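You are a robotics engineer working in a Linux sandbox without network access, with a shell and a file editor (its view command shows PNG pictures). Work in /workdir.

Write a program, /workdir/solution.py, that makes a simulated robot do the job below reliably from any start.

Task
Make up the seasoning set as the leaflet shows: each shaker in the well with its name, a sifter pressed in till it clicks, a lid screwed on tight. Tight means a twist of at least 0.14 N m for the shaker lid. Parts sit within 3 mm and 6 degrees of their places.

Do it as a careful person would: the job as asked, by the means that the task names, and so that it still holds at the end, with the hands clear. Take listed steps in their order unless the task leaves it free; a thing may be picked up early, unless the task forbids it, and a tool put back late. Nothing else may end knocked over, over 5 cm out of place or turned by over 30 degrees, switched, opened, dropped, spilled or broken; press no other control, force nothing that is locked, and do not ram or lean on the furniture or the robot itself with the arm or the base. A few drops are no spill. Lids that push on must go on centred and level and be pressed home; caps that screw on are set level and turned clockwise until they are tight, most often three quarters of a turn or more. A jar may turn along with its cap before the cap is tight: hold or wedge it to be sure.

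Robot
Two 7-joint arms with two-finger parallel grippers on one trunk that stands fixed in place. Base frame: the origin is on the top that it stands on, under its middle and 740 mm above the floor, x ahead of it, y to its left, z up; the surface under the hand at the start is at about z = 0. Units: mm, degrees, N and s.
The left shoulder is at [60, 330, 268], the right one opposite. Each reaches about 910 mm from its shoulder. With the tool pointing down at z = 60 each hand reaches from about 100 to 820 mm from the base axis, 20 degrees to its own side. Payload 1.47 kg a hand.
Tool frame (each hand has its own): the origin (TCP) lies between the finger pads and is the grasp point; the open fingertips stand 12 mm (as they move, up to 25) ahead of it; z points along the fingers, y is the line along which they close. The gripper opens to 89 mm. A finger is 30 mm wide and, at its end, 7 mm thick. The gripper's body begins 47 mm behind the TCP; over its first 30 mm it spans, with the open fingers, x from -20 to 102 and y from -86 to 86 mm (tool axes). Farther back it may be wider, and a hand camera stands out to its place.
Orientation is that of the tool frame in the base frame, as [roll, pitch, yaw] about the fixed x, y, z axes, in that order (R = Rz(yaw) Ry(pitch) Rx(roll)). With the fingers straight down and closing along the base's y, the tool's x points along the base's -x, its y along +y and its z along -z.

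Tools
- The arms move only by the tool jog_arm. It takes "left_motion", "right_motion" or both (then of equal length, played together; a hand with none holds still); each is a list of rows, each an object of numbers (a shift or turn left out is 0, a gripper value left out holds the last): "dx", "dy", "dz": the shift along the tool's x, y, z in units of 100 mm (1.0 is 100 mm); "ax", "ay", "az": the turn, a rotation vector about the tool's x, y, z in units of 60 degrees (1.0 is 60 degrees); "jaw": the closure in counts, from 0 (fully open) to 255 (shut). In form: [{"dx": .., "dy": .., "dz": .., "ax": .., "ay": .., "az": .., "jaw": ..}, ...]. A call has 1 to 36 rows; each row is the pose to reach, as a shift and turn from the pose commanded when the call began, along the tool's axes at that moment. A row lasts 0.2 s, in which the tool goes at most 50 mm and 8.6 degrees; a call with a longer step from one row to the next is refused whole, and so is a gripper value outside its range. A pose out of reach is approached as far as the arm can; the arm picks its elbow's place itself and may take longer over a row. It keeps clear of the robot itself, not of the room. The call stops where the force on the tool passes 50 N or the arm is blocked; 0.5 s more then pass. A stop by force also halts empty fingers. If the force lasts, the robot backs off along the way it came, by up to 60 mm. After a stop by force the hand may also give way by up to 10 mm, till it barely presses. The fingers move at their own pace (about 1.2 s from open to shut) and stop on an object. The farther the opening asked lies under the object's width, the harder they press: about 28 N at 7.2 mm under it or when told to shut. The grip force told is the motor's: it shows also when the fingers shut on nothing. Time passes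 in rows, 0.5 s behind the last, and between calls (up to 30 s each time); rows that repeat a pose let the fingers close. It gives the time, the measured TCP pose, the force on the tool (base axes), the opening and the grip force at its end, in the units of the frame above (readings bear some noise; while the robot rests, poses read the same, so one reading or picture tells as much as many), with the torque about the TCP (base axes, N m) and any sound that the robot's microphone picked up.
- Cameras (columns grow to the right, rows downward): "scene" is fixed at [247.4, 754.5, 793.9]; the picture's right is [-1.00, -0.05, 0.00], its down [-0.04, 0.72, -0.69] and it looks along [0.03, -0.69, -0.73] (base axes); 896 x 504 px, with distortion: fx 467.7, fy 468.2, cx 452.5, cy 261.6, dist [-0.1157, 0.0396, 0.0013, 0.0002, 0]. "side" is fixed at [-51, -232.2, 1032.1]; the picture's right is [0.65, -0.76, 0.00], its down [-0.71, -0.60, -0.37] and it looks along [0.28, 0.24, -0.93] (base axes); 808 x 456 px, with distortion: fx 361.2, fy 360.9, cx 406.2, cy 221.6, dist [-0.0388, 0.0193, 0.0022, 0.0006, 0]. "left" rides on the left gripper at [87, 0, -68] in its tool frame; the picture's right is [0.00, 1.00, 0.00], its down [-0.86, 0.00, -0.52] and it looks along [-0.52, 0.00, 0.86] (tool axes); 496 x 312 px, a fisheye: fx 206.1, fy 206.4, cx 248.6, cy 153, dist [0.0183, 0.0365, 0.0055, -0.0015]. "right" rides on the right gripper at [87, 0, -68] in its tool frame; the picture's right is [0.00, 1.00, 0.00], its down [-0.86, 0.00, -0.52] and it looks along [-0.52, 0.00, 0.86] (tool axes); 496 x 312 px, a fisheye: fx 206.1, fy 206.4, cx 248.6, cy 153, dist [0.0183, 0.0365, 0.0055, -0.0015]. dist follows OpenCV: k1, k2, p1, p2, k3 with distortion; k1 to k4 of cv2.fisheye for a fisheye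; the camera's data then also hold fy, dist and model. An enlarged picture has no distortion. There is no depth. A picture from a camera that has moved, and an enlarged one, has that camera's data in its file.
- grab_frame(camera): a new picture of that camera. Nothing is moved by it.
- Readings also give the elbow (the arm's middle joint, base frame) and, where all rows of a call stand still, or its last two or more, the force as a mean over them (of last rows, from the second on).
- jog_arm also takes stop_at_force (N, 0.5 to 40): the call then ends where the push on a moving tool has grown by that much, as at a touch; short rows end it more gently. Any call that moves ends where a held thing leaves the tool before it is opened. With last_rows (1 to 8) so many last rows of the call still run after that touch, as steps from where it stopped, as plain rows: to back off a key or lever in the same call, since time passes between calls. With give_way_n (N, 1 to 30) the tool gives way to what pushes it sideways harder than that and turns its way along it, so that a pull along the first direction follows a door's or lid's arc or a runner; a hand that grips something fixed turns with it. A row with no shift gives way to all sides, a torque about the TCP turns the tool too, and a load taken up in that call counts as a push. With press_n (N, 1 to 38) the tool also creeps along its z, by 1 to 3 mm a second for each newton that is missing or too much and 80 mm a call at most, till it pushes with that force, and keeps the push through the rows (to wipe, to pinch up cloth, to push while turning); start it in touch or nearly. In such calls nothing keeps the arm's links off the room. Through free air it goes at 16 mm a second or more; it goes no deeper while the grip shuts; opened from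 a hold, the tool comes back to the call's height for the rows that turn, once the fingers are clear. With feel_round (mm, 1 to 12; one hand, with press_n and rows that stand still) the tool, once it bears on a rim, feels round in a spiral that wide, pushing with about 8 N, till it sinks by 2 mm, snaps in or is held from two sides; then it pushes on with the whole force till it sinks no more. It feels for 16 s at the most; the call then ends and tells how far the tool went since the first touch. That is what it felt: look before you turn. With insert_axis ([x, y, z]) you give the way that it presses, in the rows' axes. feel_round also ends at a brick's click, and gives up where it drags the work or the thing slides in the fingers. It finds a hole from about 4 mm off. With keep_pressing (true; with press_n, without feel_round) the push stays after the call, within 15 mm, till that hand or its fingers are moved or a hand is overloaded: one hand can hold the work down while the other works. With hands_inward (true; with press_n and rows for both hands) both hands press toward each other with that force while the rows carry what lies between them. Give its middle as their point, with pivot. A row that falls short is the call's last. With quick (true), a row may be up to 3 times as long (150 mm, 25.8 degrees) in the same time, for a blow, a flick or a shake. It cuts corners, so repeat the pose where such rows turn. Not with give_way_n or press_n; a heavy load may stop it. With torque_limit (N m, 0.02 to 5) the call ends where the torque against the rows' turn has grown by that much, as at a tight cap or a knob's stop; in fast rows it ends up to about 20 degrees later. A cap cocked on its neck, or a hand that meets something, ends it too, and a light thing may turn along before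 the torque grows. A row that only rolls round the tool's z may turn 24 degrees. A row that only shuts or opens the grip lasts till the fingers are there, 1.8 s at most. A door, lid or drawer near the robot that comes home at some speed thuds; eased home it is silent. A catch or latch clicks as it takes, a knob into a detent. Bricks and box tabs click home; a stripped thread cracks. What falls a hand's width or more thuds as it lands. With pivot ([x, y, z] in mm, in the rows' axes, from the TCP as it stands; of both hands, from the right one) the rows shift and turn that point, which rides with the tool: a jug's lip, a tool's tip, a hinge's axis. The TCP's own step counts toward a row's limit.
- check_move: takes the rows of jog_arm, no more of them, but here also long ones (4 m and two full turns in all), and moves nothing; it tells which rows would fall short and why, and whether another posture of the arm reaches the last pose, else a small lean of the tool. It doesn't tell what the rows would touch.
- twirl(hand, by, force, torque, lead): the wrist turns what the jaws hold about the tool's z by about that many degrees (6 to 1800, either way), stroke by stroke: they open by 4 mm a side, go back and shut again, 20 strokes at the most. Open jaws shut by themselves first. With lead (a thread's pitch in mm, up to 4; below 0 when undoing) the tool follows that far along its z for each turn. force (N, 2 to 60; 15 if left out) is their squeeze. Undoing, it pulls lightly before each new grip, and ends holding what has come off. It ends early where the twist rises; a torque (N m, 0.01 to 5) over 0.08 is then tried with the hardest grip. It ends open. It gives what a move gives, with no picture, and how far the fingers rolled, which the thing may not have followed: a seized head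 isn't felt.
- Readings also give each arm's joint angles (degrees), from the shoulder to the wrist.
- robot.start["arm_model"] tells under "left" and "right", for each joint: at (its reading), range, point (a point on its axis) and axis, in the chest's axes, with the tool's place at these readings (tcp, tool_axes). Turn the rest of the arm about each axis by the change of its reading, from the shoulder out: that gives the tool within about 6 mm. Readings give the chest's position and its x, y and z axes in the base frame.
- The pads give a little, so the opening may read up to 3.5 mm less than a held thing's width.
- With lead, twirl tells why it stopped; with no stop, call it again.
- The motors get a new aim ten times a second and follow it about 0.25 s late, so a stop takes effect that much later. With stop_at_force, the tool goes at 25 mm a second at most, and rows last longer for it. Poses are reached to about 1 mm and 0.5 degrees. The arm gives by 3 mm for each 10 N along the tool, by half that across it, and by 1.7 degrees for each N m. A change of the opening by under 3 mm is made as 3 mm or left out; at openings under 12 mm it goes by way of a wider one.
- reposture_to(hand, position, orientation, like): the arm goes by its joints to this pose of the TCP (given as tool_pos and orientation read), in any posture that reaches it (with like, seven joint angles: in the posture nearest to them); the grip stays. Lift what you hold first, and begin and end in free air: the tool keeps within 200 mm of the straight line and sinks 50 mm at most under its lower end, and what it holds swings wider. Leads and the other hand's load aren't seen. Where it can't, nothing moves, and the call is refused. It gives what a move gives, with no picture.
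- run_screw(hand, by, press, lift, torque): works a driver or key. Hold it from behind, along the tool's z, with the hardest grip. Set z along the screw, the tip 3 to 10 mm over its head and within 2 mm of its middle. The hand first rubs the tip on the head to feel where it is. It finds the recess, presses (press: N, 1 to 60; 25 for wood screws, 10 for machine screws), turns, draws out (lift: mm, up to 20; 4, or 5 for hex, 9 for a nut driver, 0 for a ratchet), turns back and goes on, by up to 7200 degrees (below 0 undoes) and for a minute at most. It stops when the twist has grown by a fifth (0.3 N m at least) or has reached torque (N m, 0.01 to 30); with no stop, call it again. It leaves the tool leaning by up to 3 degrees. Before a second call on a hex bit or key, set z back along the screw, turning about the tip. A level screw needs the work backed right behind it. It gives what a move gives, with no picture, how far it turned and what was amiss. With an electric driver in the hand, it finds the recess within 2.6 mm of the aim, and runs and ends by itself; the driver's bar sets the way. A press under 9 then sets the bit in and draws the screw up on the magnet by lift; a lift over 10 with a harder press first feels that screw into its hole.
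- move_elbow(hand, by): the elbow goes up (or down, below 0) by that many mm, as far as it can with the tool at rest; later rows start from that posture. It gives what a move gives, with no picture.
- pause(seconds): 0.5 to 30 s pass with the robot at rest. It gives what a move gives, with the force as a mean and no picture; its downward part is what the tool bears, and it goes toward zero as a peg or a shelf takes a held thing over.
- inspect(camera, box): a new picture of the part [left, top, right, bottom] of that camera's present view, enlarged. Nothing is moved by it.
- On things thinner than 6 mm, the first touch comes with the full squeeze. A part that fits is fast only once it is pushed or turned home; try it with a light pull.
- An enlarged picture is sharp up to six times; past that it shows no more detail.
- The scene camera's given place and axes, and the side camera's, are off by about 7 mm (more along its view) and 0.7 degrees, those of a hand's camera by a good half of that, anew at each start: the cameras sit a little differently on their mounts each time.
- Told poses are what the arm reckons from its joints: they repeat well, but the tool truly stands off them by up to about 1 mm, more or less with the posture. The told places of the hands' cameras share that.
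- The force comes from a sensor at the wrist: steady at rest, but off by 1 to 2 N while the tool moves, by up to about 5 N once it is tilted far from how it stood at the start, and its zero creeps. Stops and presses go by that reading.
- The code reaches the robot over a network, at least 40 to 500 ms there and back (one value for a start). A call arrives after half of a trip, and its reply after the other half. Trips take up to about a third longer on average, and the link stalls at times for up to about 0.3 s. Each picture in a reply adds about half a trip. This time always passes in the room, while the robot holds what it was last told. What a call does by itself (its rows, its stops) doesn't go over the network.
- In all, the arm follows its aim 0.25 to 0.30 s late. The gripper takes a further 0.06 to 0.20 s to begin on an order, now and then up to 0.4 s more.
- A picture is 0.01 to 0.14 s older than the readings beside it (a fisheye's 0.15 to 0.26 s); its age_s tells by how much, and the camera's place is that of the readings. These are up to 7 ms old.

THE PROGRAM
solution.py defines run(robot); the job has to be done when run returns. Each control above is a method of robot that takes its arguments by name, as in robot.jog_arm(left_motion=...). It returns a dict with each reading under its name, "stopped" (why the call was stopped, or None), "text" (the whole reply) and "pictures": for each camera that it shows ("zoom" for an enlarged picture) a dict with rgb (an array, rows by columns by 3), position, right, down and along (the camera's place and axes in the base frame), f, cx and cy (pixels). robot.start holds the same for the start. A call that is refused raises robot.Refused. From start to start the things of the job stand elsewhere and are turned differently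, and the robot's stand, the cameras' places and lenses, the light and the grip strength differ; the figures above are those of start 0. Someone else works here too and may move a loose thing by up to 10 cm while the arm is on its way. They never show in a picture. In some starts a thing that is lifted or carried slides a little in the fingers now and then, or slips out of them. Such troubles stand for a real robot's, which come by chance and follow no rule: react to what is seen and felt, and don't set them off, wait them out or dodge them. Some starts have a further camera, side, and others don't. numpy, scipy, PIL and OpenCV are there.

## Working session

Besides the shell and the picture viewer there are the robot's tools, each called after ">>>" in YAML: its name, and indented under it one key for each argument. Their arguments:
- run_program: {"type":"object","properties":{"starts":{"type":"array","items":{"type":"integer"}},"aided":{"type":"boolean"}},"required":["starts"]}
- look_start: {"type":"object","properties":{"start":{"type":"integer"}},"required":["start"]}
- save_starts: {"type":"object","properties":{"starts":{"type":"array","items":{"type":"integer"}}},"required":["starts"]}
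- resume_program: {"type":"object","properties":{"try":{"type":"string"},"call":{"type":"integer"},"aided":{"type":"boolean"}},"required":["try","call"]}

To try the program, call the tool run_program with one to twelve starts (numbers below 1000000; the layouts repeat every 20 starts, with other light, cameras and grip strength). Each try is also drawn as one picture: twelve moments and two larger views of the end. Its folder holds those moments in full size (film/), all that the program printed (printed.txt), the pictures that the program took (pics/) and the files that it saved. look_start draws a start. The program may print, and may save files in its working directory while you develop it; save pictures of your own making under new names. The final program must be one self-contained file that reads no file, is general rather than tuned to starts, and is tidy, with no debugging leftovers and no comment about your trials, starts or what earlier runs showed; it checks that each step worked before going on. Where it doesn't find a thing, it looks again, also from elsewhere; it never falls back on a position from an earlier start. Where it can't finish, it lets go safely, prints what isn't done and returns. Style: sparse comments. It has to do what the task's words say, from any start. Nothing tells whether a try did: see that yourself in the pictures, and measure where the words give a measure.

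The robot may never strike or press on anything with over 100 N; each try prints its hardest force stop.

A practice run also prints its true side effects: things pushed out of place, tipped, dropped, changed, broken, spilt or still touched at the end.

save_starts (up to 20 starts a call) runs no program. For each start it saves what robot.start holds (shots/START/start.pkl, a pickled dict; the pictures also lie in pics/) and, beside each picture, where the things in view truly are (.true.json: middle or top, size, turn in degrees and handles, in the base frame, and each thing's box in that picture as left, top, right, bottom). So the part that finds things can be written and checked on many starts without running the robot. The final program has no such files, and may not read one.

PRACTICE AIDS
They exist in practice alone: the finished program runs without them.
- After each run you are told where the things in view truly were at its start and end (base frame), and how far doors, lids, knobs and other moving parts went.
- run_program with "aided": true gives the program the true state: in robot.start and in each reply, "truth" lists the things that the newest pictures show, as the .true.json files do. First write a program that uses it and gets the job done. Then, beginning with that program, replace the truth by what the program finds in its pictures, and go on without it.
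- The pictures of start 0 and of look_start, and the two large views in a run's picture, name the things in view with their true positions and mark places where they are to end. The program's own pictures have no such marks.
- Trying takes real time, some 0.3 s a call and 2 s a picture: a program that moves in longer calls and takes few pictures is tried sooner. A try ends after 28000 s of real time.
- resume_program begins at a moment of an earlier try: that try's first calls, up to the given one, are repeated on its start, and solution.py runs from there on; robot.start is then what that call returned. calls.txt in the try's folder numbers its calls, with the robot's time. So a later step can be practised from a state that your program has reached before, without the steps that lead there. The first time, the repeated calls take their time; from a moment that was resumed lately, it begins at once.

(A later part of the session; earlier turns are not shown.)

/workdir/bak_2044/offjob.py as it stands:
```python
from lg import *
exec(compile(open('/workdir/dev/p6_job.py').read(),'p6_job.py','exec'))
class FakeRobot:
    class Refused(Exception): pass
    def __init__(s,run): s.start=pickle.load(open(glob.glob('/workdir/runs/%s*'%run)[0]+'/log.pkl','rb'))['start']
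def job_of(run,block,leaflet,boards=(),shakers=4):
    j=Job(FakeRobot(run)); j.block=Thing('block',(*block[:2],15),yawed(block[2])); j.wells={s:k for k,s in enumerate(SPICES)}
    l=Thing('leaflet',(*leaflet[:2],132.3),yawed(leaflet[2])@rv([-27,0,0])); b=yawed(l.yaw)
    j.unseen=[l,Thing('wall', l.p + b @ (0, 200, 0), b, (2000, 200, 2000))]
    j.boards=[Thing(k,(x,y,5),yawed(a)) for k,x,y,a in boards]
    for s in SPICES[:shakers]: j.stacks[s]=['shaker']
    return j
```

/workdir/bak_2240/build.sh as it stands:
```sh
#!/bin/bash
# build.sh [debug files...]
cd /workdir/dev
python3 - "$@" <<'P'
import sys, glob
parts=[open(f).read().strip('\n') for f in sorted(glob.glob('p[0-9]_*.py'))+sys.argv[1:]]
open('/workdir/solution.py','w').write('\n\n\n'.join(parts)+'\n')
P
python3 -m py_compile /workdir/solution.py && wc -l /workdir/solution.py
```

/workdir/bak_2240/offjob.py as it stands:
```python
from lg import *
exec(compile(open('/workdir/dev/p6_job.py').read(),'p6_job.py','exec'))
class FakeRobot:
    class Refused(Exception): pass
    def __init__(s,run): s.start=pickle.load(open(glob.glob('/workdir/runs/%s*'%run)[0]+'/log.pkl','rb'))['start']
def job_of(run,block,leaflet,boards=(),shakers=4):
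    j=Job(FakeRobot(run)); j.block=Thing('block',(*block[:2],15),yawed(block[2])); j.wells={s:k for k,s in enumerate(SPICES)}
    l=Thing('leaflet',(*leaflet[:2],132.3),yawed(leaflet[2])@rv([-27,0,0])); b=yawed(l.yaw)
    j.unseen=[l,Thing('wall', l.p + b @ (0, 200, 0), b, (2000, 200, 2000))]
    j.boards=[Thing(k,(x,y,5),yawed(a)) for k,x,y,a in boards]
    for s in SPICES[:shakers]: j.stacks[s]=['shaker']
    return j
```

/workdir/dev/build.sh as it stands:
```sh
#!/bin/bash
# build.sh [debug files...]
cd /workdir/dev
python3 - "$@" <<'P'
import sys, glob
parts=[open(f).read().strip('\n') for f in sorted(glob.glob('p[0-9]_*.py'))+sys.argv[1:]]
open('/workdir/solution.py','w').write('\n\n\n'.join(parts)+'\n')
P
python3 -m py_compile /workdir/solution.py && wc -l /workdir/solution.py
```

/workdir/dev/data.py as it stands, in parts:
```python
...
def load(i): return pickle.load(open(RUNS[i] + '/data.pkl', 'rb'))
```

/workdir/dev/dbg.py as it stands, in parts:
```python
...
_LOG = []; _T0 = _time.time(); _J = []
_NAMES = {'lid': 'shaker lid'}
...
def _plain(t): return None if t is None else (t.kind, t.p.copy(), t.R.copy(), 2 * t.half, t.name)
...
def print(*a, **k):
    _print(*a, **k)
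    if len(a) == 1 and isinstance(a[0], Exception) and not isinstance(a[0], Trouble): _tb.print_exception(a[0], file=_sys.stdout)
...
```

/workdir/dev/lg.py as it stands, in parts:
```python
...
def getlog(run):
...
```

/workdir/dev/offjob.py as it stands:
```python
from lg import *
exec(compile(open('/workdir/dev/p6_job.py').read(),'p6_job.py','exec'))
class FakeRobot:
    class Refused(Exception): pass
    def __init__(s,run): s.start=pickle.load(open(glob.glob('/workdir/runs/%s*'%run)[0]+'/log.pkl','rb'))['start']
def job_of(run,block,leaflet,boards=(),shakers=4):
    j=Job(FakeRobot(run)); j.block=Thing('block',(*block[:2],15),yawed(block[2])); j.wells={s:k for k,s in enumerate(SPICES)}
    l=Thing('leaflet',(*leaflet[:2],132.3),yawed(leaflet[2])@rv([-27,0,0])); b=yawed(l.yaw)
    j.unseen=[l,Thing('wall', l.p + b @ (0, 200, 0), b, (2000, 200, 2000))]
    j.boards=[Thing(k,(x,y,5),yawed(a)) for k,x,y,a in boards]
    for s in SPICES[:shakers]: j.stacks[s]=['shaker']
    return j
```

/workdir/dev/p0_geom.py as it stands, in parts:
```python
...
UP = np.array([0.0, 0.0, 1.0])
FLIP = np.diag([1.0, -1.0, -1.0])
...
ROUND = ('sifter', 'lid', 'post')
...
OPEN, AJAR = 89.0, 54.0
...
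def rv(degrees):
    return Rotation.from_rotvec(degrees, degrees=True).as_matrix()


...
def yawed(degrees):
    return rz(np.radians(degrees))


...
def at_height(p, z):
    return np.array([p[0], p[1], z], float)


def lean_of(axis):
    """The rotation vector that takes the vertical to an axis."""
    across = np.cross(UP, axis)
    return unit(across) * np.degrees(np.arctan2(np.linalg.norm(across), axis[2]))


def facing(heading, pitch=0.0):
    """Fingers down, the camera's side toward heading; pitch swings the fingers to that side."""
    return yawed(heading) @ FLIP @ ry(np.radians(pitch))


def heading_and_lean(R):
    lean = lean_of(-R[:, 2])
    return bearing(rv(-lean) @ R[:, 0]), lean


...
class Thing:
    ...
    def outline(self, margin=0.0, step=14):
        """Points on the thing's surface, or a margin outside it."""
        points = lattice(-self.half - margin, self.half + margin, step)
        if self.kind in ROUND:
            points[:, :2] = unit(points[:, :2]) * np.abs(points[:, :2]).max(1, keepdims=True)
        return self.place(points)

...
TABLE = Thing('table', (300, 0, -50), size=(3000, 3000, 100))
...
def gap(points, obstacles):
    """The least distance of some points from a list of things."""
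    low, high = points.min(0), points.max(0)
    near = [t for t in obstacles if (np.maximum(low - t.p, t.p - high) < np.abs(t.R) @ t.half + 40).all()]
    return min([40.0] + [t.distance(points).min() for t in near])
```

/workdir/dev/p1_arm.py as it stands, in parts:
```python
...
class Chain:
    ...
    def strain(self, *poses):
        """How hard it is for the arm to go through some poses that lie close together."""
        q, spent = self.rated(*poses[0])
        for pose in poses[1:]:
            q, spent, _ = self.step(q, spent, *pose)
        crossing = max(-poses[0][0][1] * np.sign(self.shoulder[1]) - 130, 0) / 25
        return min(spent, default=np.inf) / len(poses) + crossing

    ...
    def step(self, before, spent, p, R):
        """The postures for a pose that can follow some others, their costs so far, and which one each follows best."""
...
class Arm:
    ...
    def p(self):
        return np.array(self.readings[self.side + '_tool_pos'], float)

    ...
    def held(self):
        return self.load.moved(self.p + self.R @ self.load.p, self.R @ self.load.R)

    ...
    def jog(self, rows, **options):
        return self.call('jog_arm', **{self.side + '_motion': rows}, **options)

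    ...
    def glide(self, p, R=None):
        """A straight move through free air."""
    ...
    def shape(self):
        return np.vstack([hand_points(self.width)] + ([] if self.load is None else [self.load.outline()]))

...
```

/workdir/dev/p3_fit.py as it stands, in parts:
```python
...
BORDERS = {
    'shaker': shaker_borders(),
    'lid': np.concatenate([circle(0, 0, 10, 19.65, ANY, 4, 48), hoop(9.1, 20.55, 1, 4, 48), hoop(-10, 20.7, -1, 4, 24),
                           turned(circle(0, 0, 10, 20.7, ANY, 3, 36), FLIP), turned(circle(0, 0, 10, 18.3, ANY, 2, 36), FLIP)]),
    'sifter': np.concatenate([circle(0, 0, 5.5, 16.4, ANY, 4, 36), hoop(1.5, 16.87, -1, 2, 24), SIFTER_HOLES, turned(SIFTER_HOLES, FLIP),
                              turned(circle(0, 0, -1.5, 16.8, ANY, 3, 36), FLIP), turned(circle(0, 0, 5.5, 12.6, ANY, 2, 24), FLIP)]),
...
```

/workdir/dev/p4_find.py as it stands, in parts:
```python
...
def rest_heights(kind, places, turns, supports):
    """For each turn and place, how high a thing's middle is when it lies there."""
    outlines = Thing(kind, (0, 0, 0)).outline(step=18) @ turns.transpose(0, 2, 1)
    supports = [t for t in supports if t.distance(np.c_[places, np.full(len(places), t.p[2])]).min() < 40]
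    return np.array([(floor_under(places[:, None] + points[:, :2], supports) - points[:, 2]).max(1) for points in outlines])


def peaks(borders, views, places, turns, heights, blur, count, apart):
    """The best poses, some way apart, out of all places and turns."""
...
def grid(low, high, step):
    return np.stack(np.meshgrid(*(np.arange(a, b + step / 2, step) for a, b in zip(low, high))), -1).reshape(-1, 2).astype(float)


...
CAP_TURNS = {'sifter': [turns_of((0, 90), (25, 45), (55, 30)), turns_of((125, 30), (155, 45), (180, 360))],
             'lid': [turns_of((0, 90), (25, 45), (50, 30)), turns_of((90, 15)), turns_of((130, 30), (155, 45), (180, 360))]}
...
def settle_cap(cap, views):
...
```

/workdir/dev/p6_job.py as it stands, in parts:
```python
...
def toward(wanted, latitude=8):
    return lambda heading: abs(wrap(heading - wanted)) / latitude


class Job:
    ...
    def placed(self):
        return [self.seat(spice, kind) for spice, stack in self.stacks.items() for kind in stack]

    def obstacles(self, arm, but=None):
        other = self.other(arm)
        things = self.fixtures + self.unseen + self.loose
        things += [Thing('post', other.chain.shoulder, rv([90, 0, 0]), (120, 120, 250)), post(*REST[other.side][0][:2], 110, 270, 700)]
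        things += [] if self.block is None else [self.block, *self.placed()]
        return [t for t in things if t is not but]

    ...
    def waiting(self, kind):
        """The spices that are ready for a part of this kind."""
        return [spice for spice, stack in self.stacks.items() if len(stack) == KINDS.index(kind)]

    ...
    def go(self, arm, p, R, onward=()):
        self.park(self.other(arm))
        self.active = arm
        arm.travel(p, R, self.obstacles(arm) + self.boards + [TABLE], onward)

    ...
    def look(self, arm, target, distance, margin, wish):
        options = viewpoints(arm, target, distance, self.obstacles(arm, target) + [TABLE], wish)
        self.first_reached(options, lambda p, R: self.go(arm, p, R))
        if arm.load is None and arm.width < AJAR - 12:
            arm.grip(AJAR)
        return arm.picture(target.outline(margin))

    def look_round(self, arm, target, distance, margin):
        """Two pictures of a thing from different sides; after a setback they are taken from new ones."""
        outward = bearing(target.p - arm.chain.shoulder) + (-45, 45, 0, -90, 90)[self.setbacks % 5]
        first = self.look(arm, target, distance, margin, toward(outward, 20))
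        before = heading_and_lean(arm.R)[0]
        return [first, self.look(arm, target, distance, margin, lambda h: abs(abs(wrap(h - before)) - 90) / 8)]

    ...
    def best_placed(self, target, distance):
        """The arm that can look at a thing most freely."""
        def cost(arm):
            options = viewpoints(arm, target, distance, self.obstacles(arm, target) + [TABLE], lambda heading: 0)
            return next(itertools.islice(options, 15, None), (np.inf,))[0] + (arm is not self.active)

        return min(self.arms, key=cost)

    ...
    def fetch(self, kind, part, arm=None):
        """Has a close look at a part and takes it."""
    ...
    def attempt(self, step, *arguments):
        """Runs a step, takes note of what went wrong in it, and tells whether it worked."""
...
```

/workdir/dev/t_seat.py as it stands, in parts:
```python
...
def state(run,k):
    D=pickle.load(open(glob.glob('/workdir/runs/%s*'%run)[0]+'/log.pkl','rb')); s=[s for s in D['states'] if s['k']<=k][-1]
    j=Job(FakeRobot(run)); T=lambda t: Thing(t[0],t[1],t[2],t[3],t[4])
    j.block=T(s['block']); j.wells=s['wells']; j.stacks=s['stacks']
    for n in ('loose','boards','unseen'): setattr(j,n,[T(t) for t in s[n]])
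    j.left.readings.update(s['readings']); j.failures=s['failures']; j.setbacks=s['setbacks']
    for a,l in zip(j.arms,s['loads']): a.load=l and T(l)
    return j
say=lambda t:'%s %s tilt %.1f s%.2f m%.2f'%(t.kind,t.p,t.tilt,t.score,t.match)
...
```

View /workdir/pics/m.png

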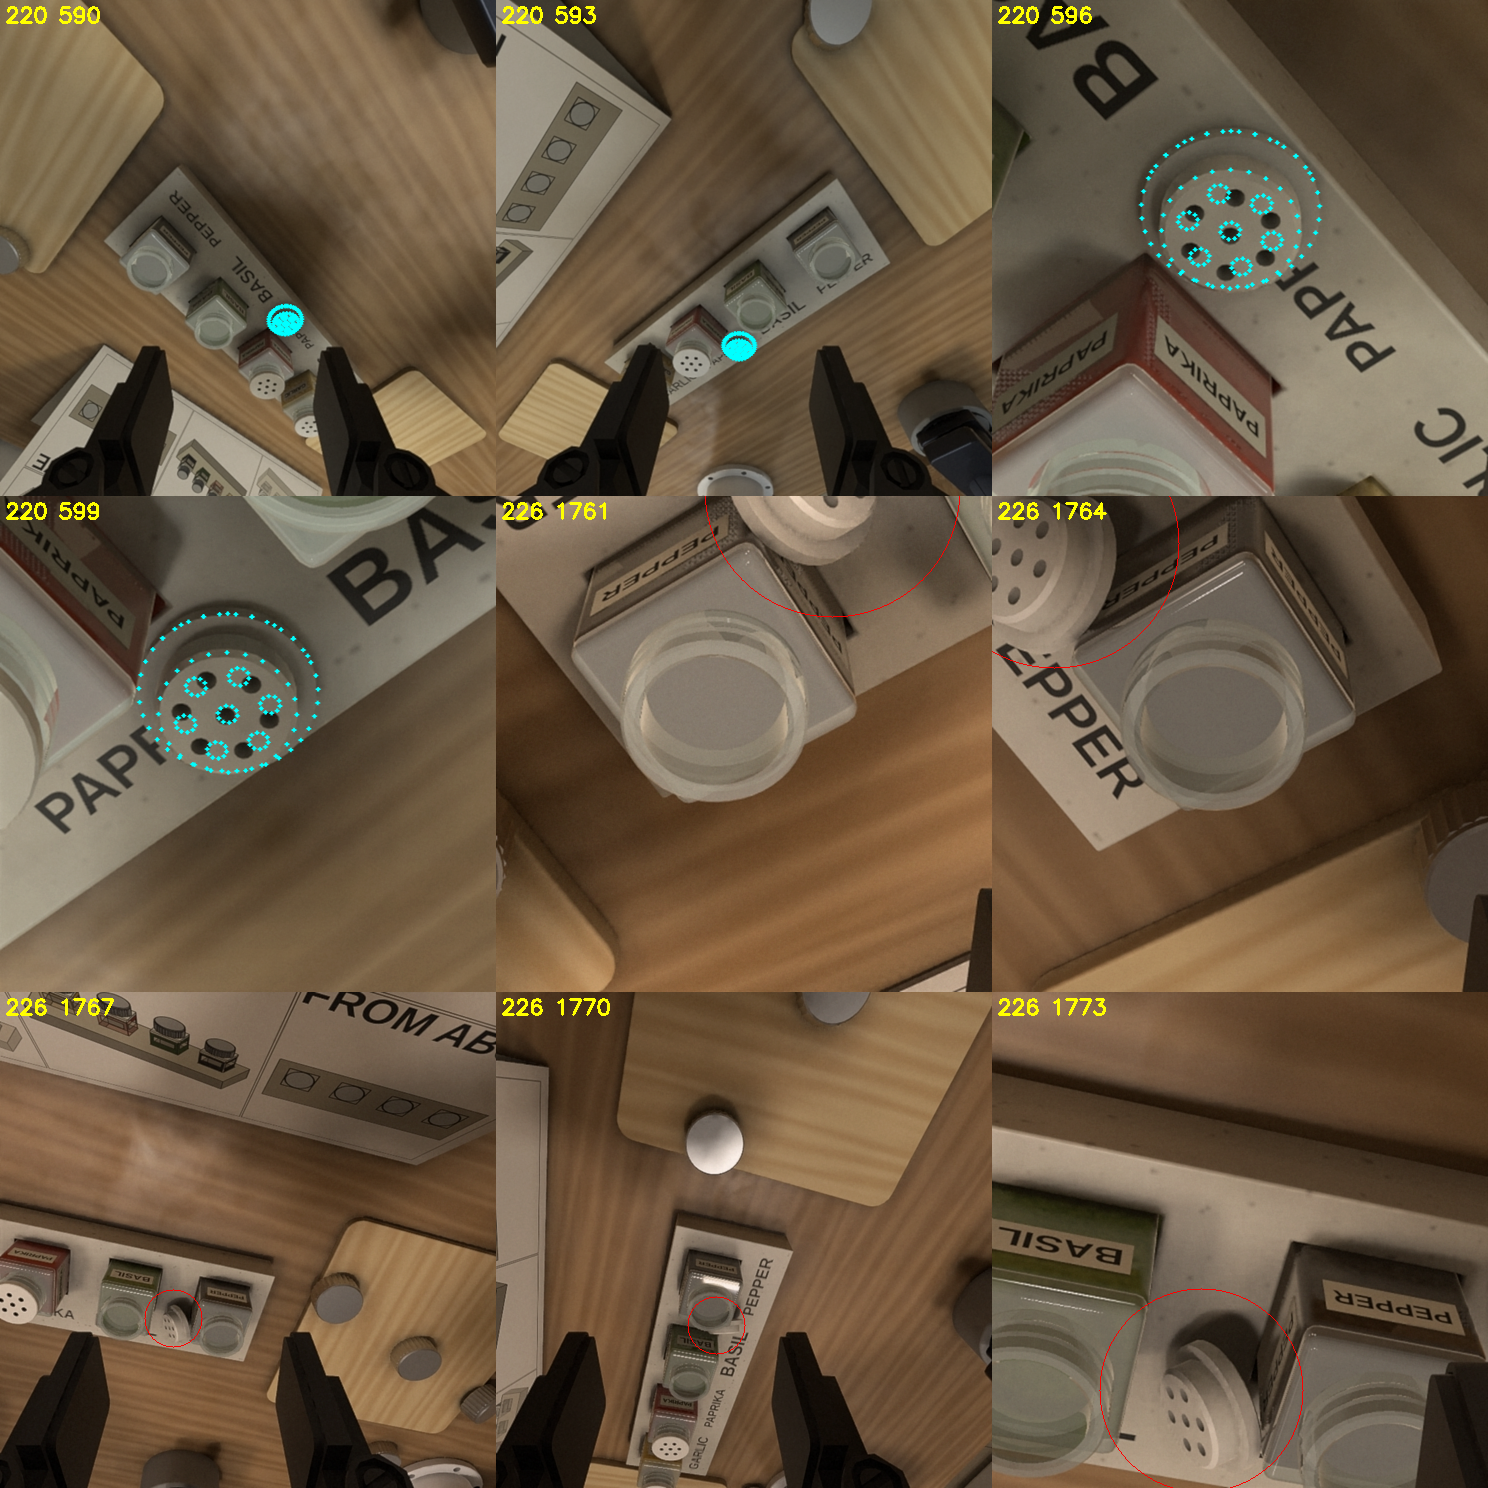

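```bash
cd /workdir/dev; cat > t_blk2.py <<'E'
from t_seat import *
import offjob
def trial(run,ks,part):
    L=getlog(run); j=state(run,ks[0]); views=[L[k-1]['view']() for k in ks]
    supports, solids = j.boards + [j.block], j.placed() + j.loose
    places=grid(part.p[:2] - 18, part.p[:2] + 18, 3)
    found=[settle_cap(Thing(part.kind,part.p,part.R),views)]
    for kind, families in CAP_TURNS.items():
        broad = BORDERS[kind][BORDERS[kind]['room'] >= 2]
        for turns in families:
            starts = peaks(broad, views, places, turns, rest_heights(kind, places, turns, supports), 2.5, 2, 6)
            found += [settle_cap(Thing(kind, p, R), views) for p, R in starts]
    for c in found: print('  ',say(c),'gap %.1f'%gap(c.outline(step=10), supports + solids + [TABLE]))
    return views
v=trial('024_start220',(596,599),Thing('sifter',(277.8,95.2,42.3),FLIP))
print(say(settle_cap(Thing('sifter',(280,99,35.5),FLIP),v)))
v=trial('024_start226',(1773,1776),Thing('sifter',(271,66,46),FLIP))
E
python3 t_blk2.py; cut -c1-200 ../runs/024_start226/printed.txt | grep -A12 "^#1770"
```

```text
   sifter [280.32  99.26  36.41] tilt 179.5 s1.17 m0.83 gap 0.8
   sifter [283.6   98.45  42.32] tilt 32.8 s0.44 m0.34 gap -1.5
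   sifter [285.2  103.74  44.1 ] tilt 33.4 s0.35 m0.30 gap -1.7
   sifter [280.59 101.78  41.71] tilt 119.4 s0.45 m0.29 gap -5.4
   sifter [283.4  101.42  45.86] tilt 169.8 s0.47 m0.31 gap 0.0
   lid [289.15 107.23  52.45] tilt 46.8 s0.57 m0.41 gap -10.0
   lid [291.76 109.13  40.28] tilt 29.1 s0.49 m0.35 gap -11.2
   lid [291.24 108.71  51.36] tilt 86.0 s0.56 m0.39 gap -3.9
   lid [288.41 105.37  46.35] tilt 102.4 s0.51 m0.34 gap -7.2
   lid [289.73 107.5   52.28] tilt 136.3 s0.56 m0.38 gap -10.8
   lid [290.66 107.21  41.98] tilt 150.8 s0.50 m0.32 gap -9.8
sifter [280.24 105.2   37.58] tilt 167.8 s0.45 m0.33
   sifter [275.28  65.52  35.77] tilt 158.3 s0.34 m0.28 gap -5.6
   sifter [283.73  86.66  38.68] tilt 30.7 s0.38 m0.31 gap -17.6
   sifter [294.49  64.6   48.6 ] tilt 26.4 s0.33 m0.27 gap -6.1
   sifter [290.76  60.74  48.4 ] tilt 115.3 s0.31 m0.26 gap -9.6
   sifter [278.87  62.43  42.87] tilt 161.2 s0.34 m0.29 gap -7.2
   lid [289.3   75.71  46.51] tilt 34.0 s0.55 m0.41 gap -12.7
   lid [296.09  72.76  46.35] tilt 28.2 s0.50 m0.36 gap -9.3
   lid [289.23  84.03  44.34] tilt 102.6 s0.57 m0.39 gap -17.1
   lid [286.02  82.74  44.7 ] tilt 99.2 s0.56 m0.40 gap -17.4
   lid [294.69  74.08  44.21] tilt 155.7 s0.50 m0.33 gap -9.9
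   lid [287.19  85.33  36.68] tilt 150.2 s0.60 m0.41 gap -19.2
#1770 t2529 cpu4.5 seek: sifter swept False
  lid [321.8  79.1  58. ] tilt 18.6 yaw -69.8 s0.54 m0.40 | truth shaker lid d=[  8.8 150.1  38. ] tilt 0 yaw 34.0
  lid [254.5  -3.5  43.9] tilt 172.4 yaw -171.0 s0.48 m0.32 | truth shaker lid d=[-58.5  67.5  23.9] tilt 0 yaw 34.0
the lid is not where it was thought to be
the lid is not where it was thought to be
#1841 t2616 cpu29.7 seek: sifter swept True
  lid [313.1 205.   56.6] tilt 91.0 yaw 101.9 s0.50 m0.40 | truth shaker lid d=[  0.1 276.   36.6] tilt 0 yaw 34.0
  seat [286.3 106.7  82.5] tilt 0.0 yaw -88.0 s0.00 m0.00 | truth sifter d=[19.3 42.7 35.5] tilt 123 yaw -122.0
  seat [288.9  31.7  82.5] tilt 0.0 yaw -88.0 s0.00 m0.00 | truth sifter d=[ 21.9 -32.3  35.5] tilt 123 yaw -122.0
the lid is not where it was thought to be
the sifter is not where it was thought to be
#1867 t2681 cpu1.0 examine: left lid [302.5  43.1  94.1] tilt 146.3 yaw 69.0 s0.73 m0.48 | truth shaker lid d=[-10.5 114.1  74.1] tilt 0 yaw 34.0
what might have been a sifter is a lid
```

```bash
cd /workdir/dev; cat > x_collect.py <<'E'


# ======== collects pictures of dropped caps
_DROPPED = []
def _one(job, kind, part, rng):
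    job.fetch(kind, part)
    arm = next(a for a in job.arms if a.load is not None)
    for _ in range(60):
        p = at_height(job.block.place([rng.uniform(-150, 150), rng.normal(10, 32), 0]), rng.uniform(106, 122) + 5 * (kind == 'lid'))
        R = facing(heading_and_lean(arm.R)[0] + rng.uniform(-50, 50)) @ FLIP @ rv(-lean_of(FLIP @ arm.load.R[:, 2])) @ FLIP if False else facing(heading_and_lean(arm.R)[0] + rng.uniform(-50, 50), 0)
        way = yawed(rng.normal(90, 20))[:, 0] * rng.choice([0, 8, 16, 24])
        tcp = p - R @ arm.load.p - 2 * way
        if min(gap(arm.shape() @ R.T + tcp + k * way, job.obstacles(arm) + [TABLE]) for k in (0, 2, 4)) < 8 or arm.chain.strain((tcp, R)) > 8: continue
        try: job.go(arm, tcp, R); break
        except Slipped: raise
        except Trouble as t: print(t)
    else: way = 0 * UP
    place = arm.held.p + 2 * way; arm.load = None; step = arm.R.T @ way / 100
    arm.jog([dict(dx=step[0] * k, dy=step[1] * k, dz=step[2] * k, jaw=255 * (1 - (arm.width + 8) / OPEN)) for k in (1, 2, 3, 4)])
    arm.glide(arm.p + 40 * UP)
    return place
def _after(job, kind, place, rng):
    k0 = len(_LOG); job.setbacks = int(rng.integers(5))
    state = {n: [_plain(t) for t in getattr(job, n)] for n in ('loose', 'boards', 'unseen')}
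    area = Thing('area', at_height(place, 20), size=(260, 260, 2))
    job.look_round(job.best_placed(area, 340), area, 340, 20)
    near = Thing('area', at_height(place, 40), size=(170, 170, 2)); arm = job.best_placed(near, 270)
    for h in (0, 180): job.look(arm, near, 270, 10, toward(job.block.yaw + 90 + h))
    k1 = len(_LOG)
    seen = [t for e in _LOG[k0:] if e['picture'] is not None for t in e['truth'] if t['name'].endswith(_NAMES.get(kind, kind))]
    seen = [t for t in seen if all(np.linalg.norm(l.p - t['centre']) > 8 for l in job.loose)]
    t = min(seen, key=lambda t: np.linalg.norm(t['centre'] - place), default=None)
    print('DROPPED', kind, (place - job.block.p) @ job.block.R, '->', t and ((t['centre'] - job.block.p) @ job.block.R + 15 * UP, t['tilt']))
    if t:
        thing = Thing(kind, t['centre'] + rng.normal(0, 3, 3))
        job.look_round(job.best_placed(thing, 215), thing, 215, 20)
        job.loose.append(Thing('other', t['centre'], size=(40, 40, 40) if 10 < t['tilt'] < 170 else (34, 34, 2 * thing.half[2])))
    _DROPPED.append(dict(kind=kind, place=place, k0=k0, k1=k1, k2=len(_LOG), truth=t, block=_plain(job.block), wells=job.wells, stacks={s: list(v) for s, v in job.stacks.items()}, **state))
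    _pickle.dump(_DROPPED, open('dropped.pkl', 'wb'))
def _collect(job):
    job.attempt(job.survey)
    for _ in range(30):
        if job.waiting('shaker'): job.attempt(job.advance, 'shaker')
    rng = np.random.default_rng(int(abs(job.block.p[0] * 1000)))
    parts = [t for t in job.loose if t.kind in ROUND]; parts.sort(key=lambda t: t.kind == 'lid')
    job.destination = lambda t: 'basil'
    for part in parts:
        try:
            if part not in job.loose: continue
            try: place = _one(job, part.kind, part, rng)
            except Slipped as s: place = s.part.p; print('natural slip')
            _after(job, part.kind, place, rng)
        except Trouble as t: print(t)
Job.make_up = _collect
E
./build.sh dbg.py x_collect.py
```

```text
1824 /workdir/solution.py
```

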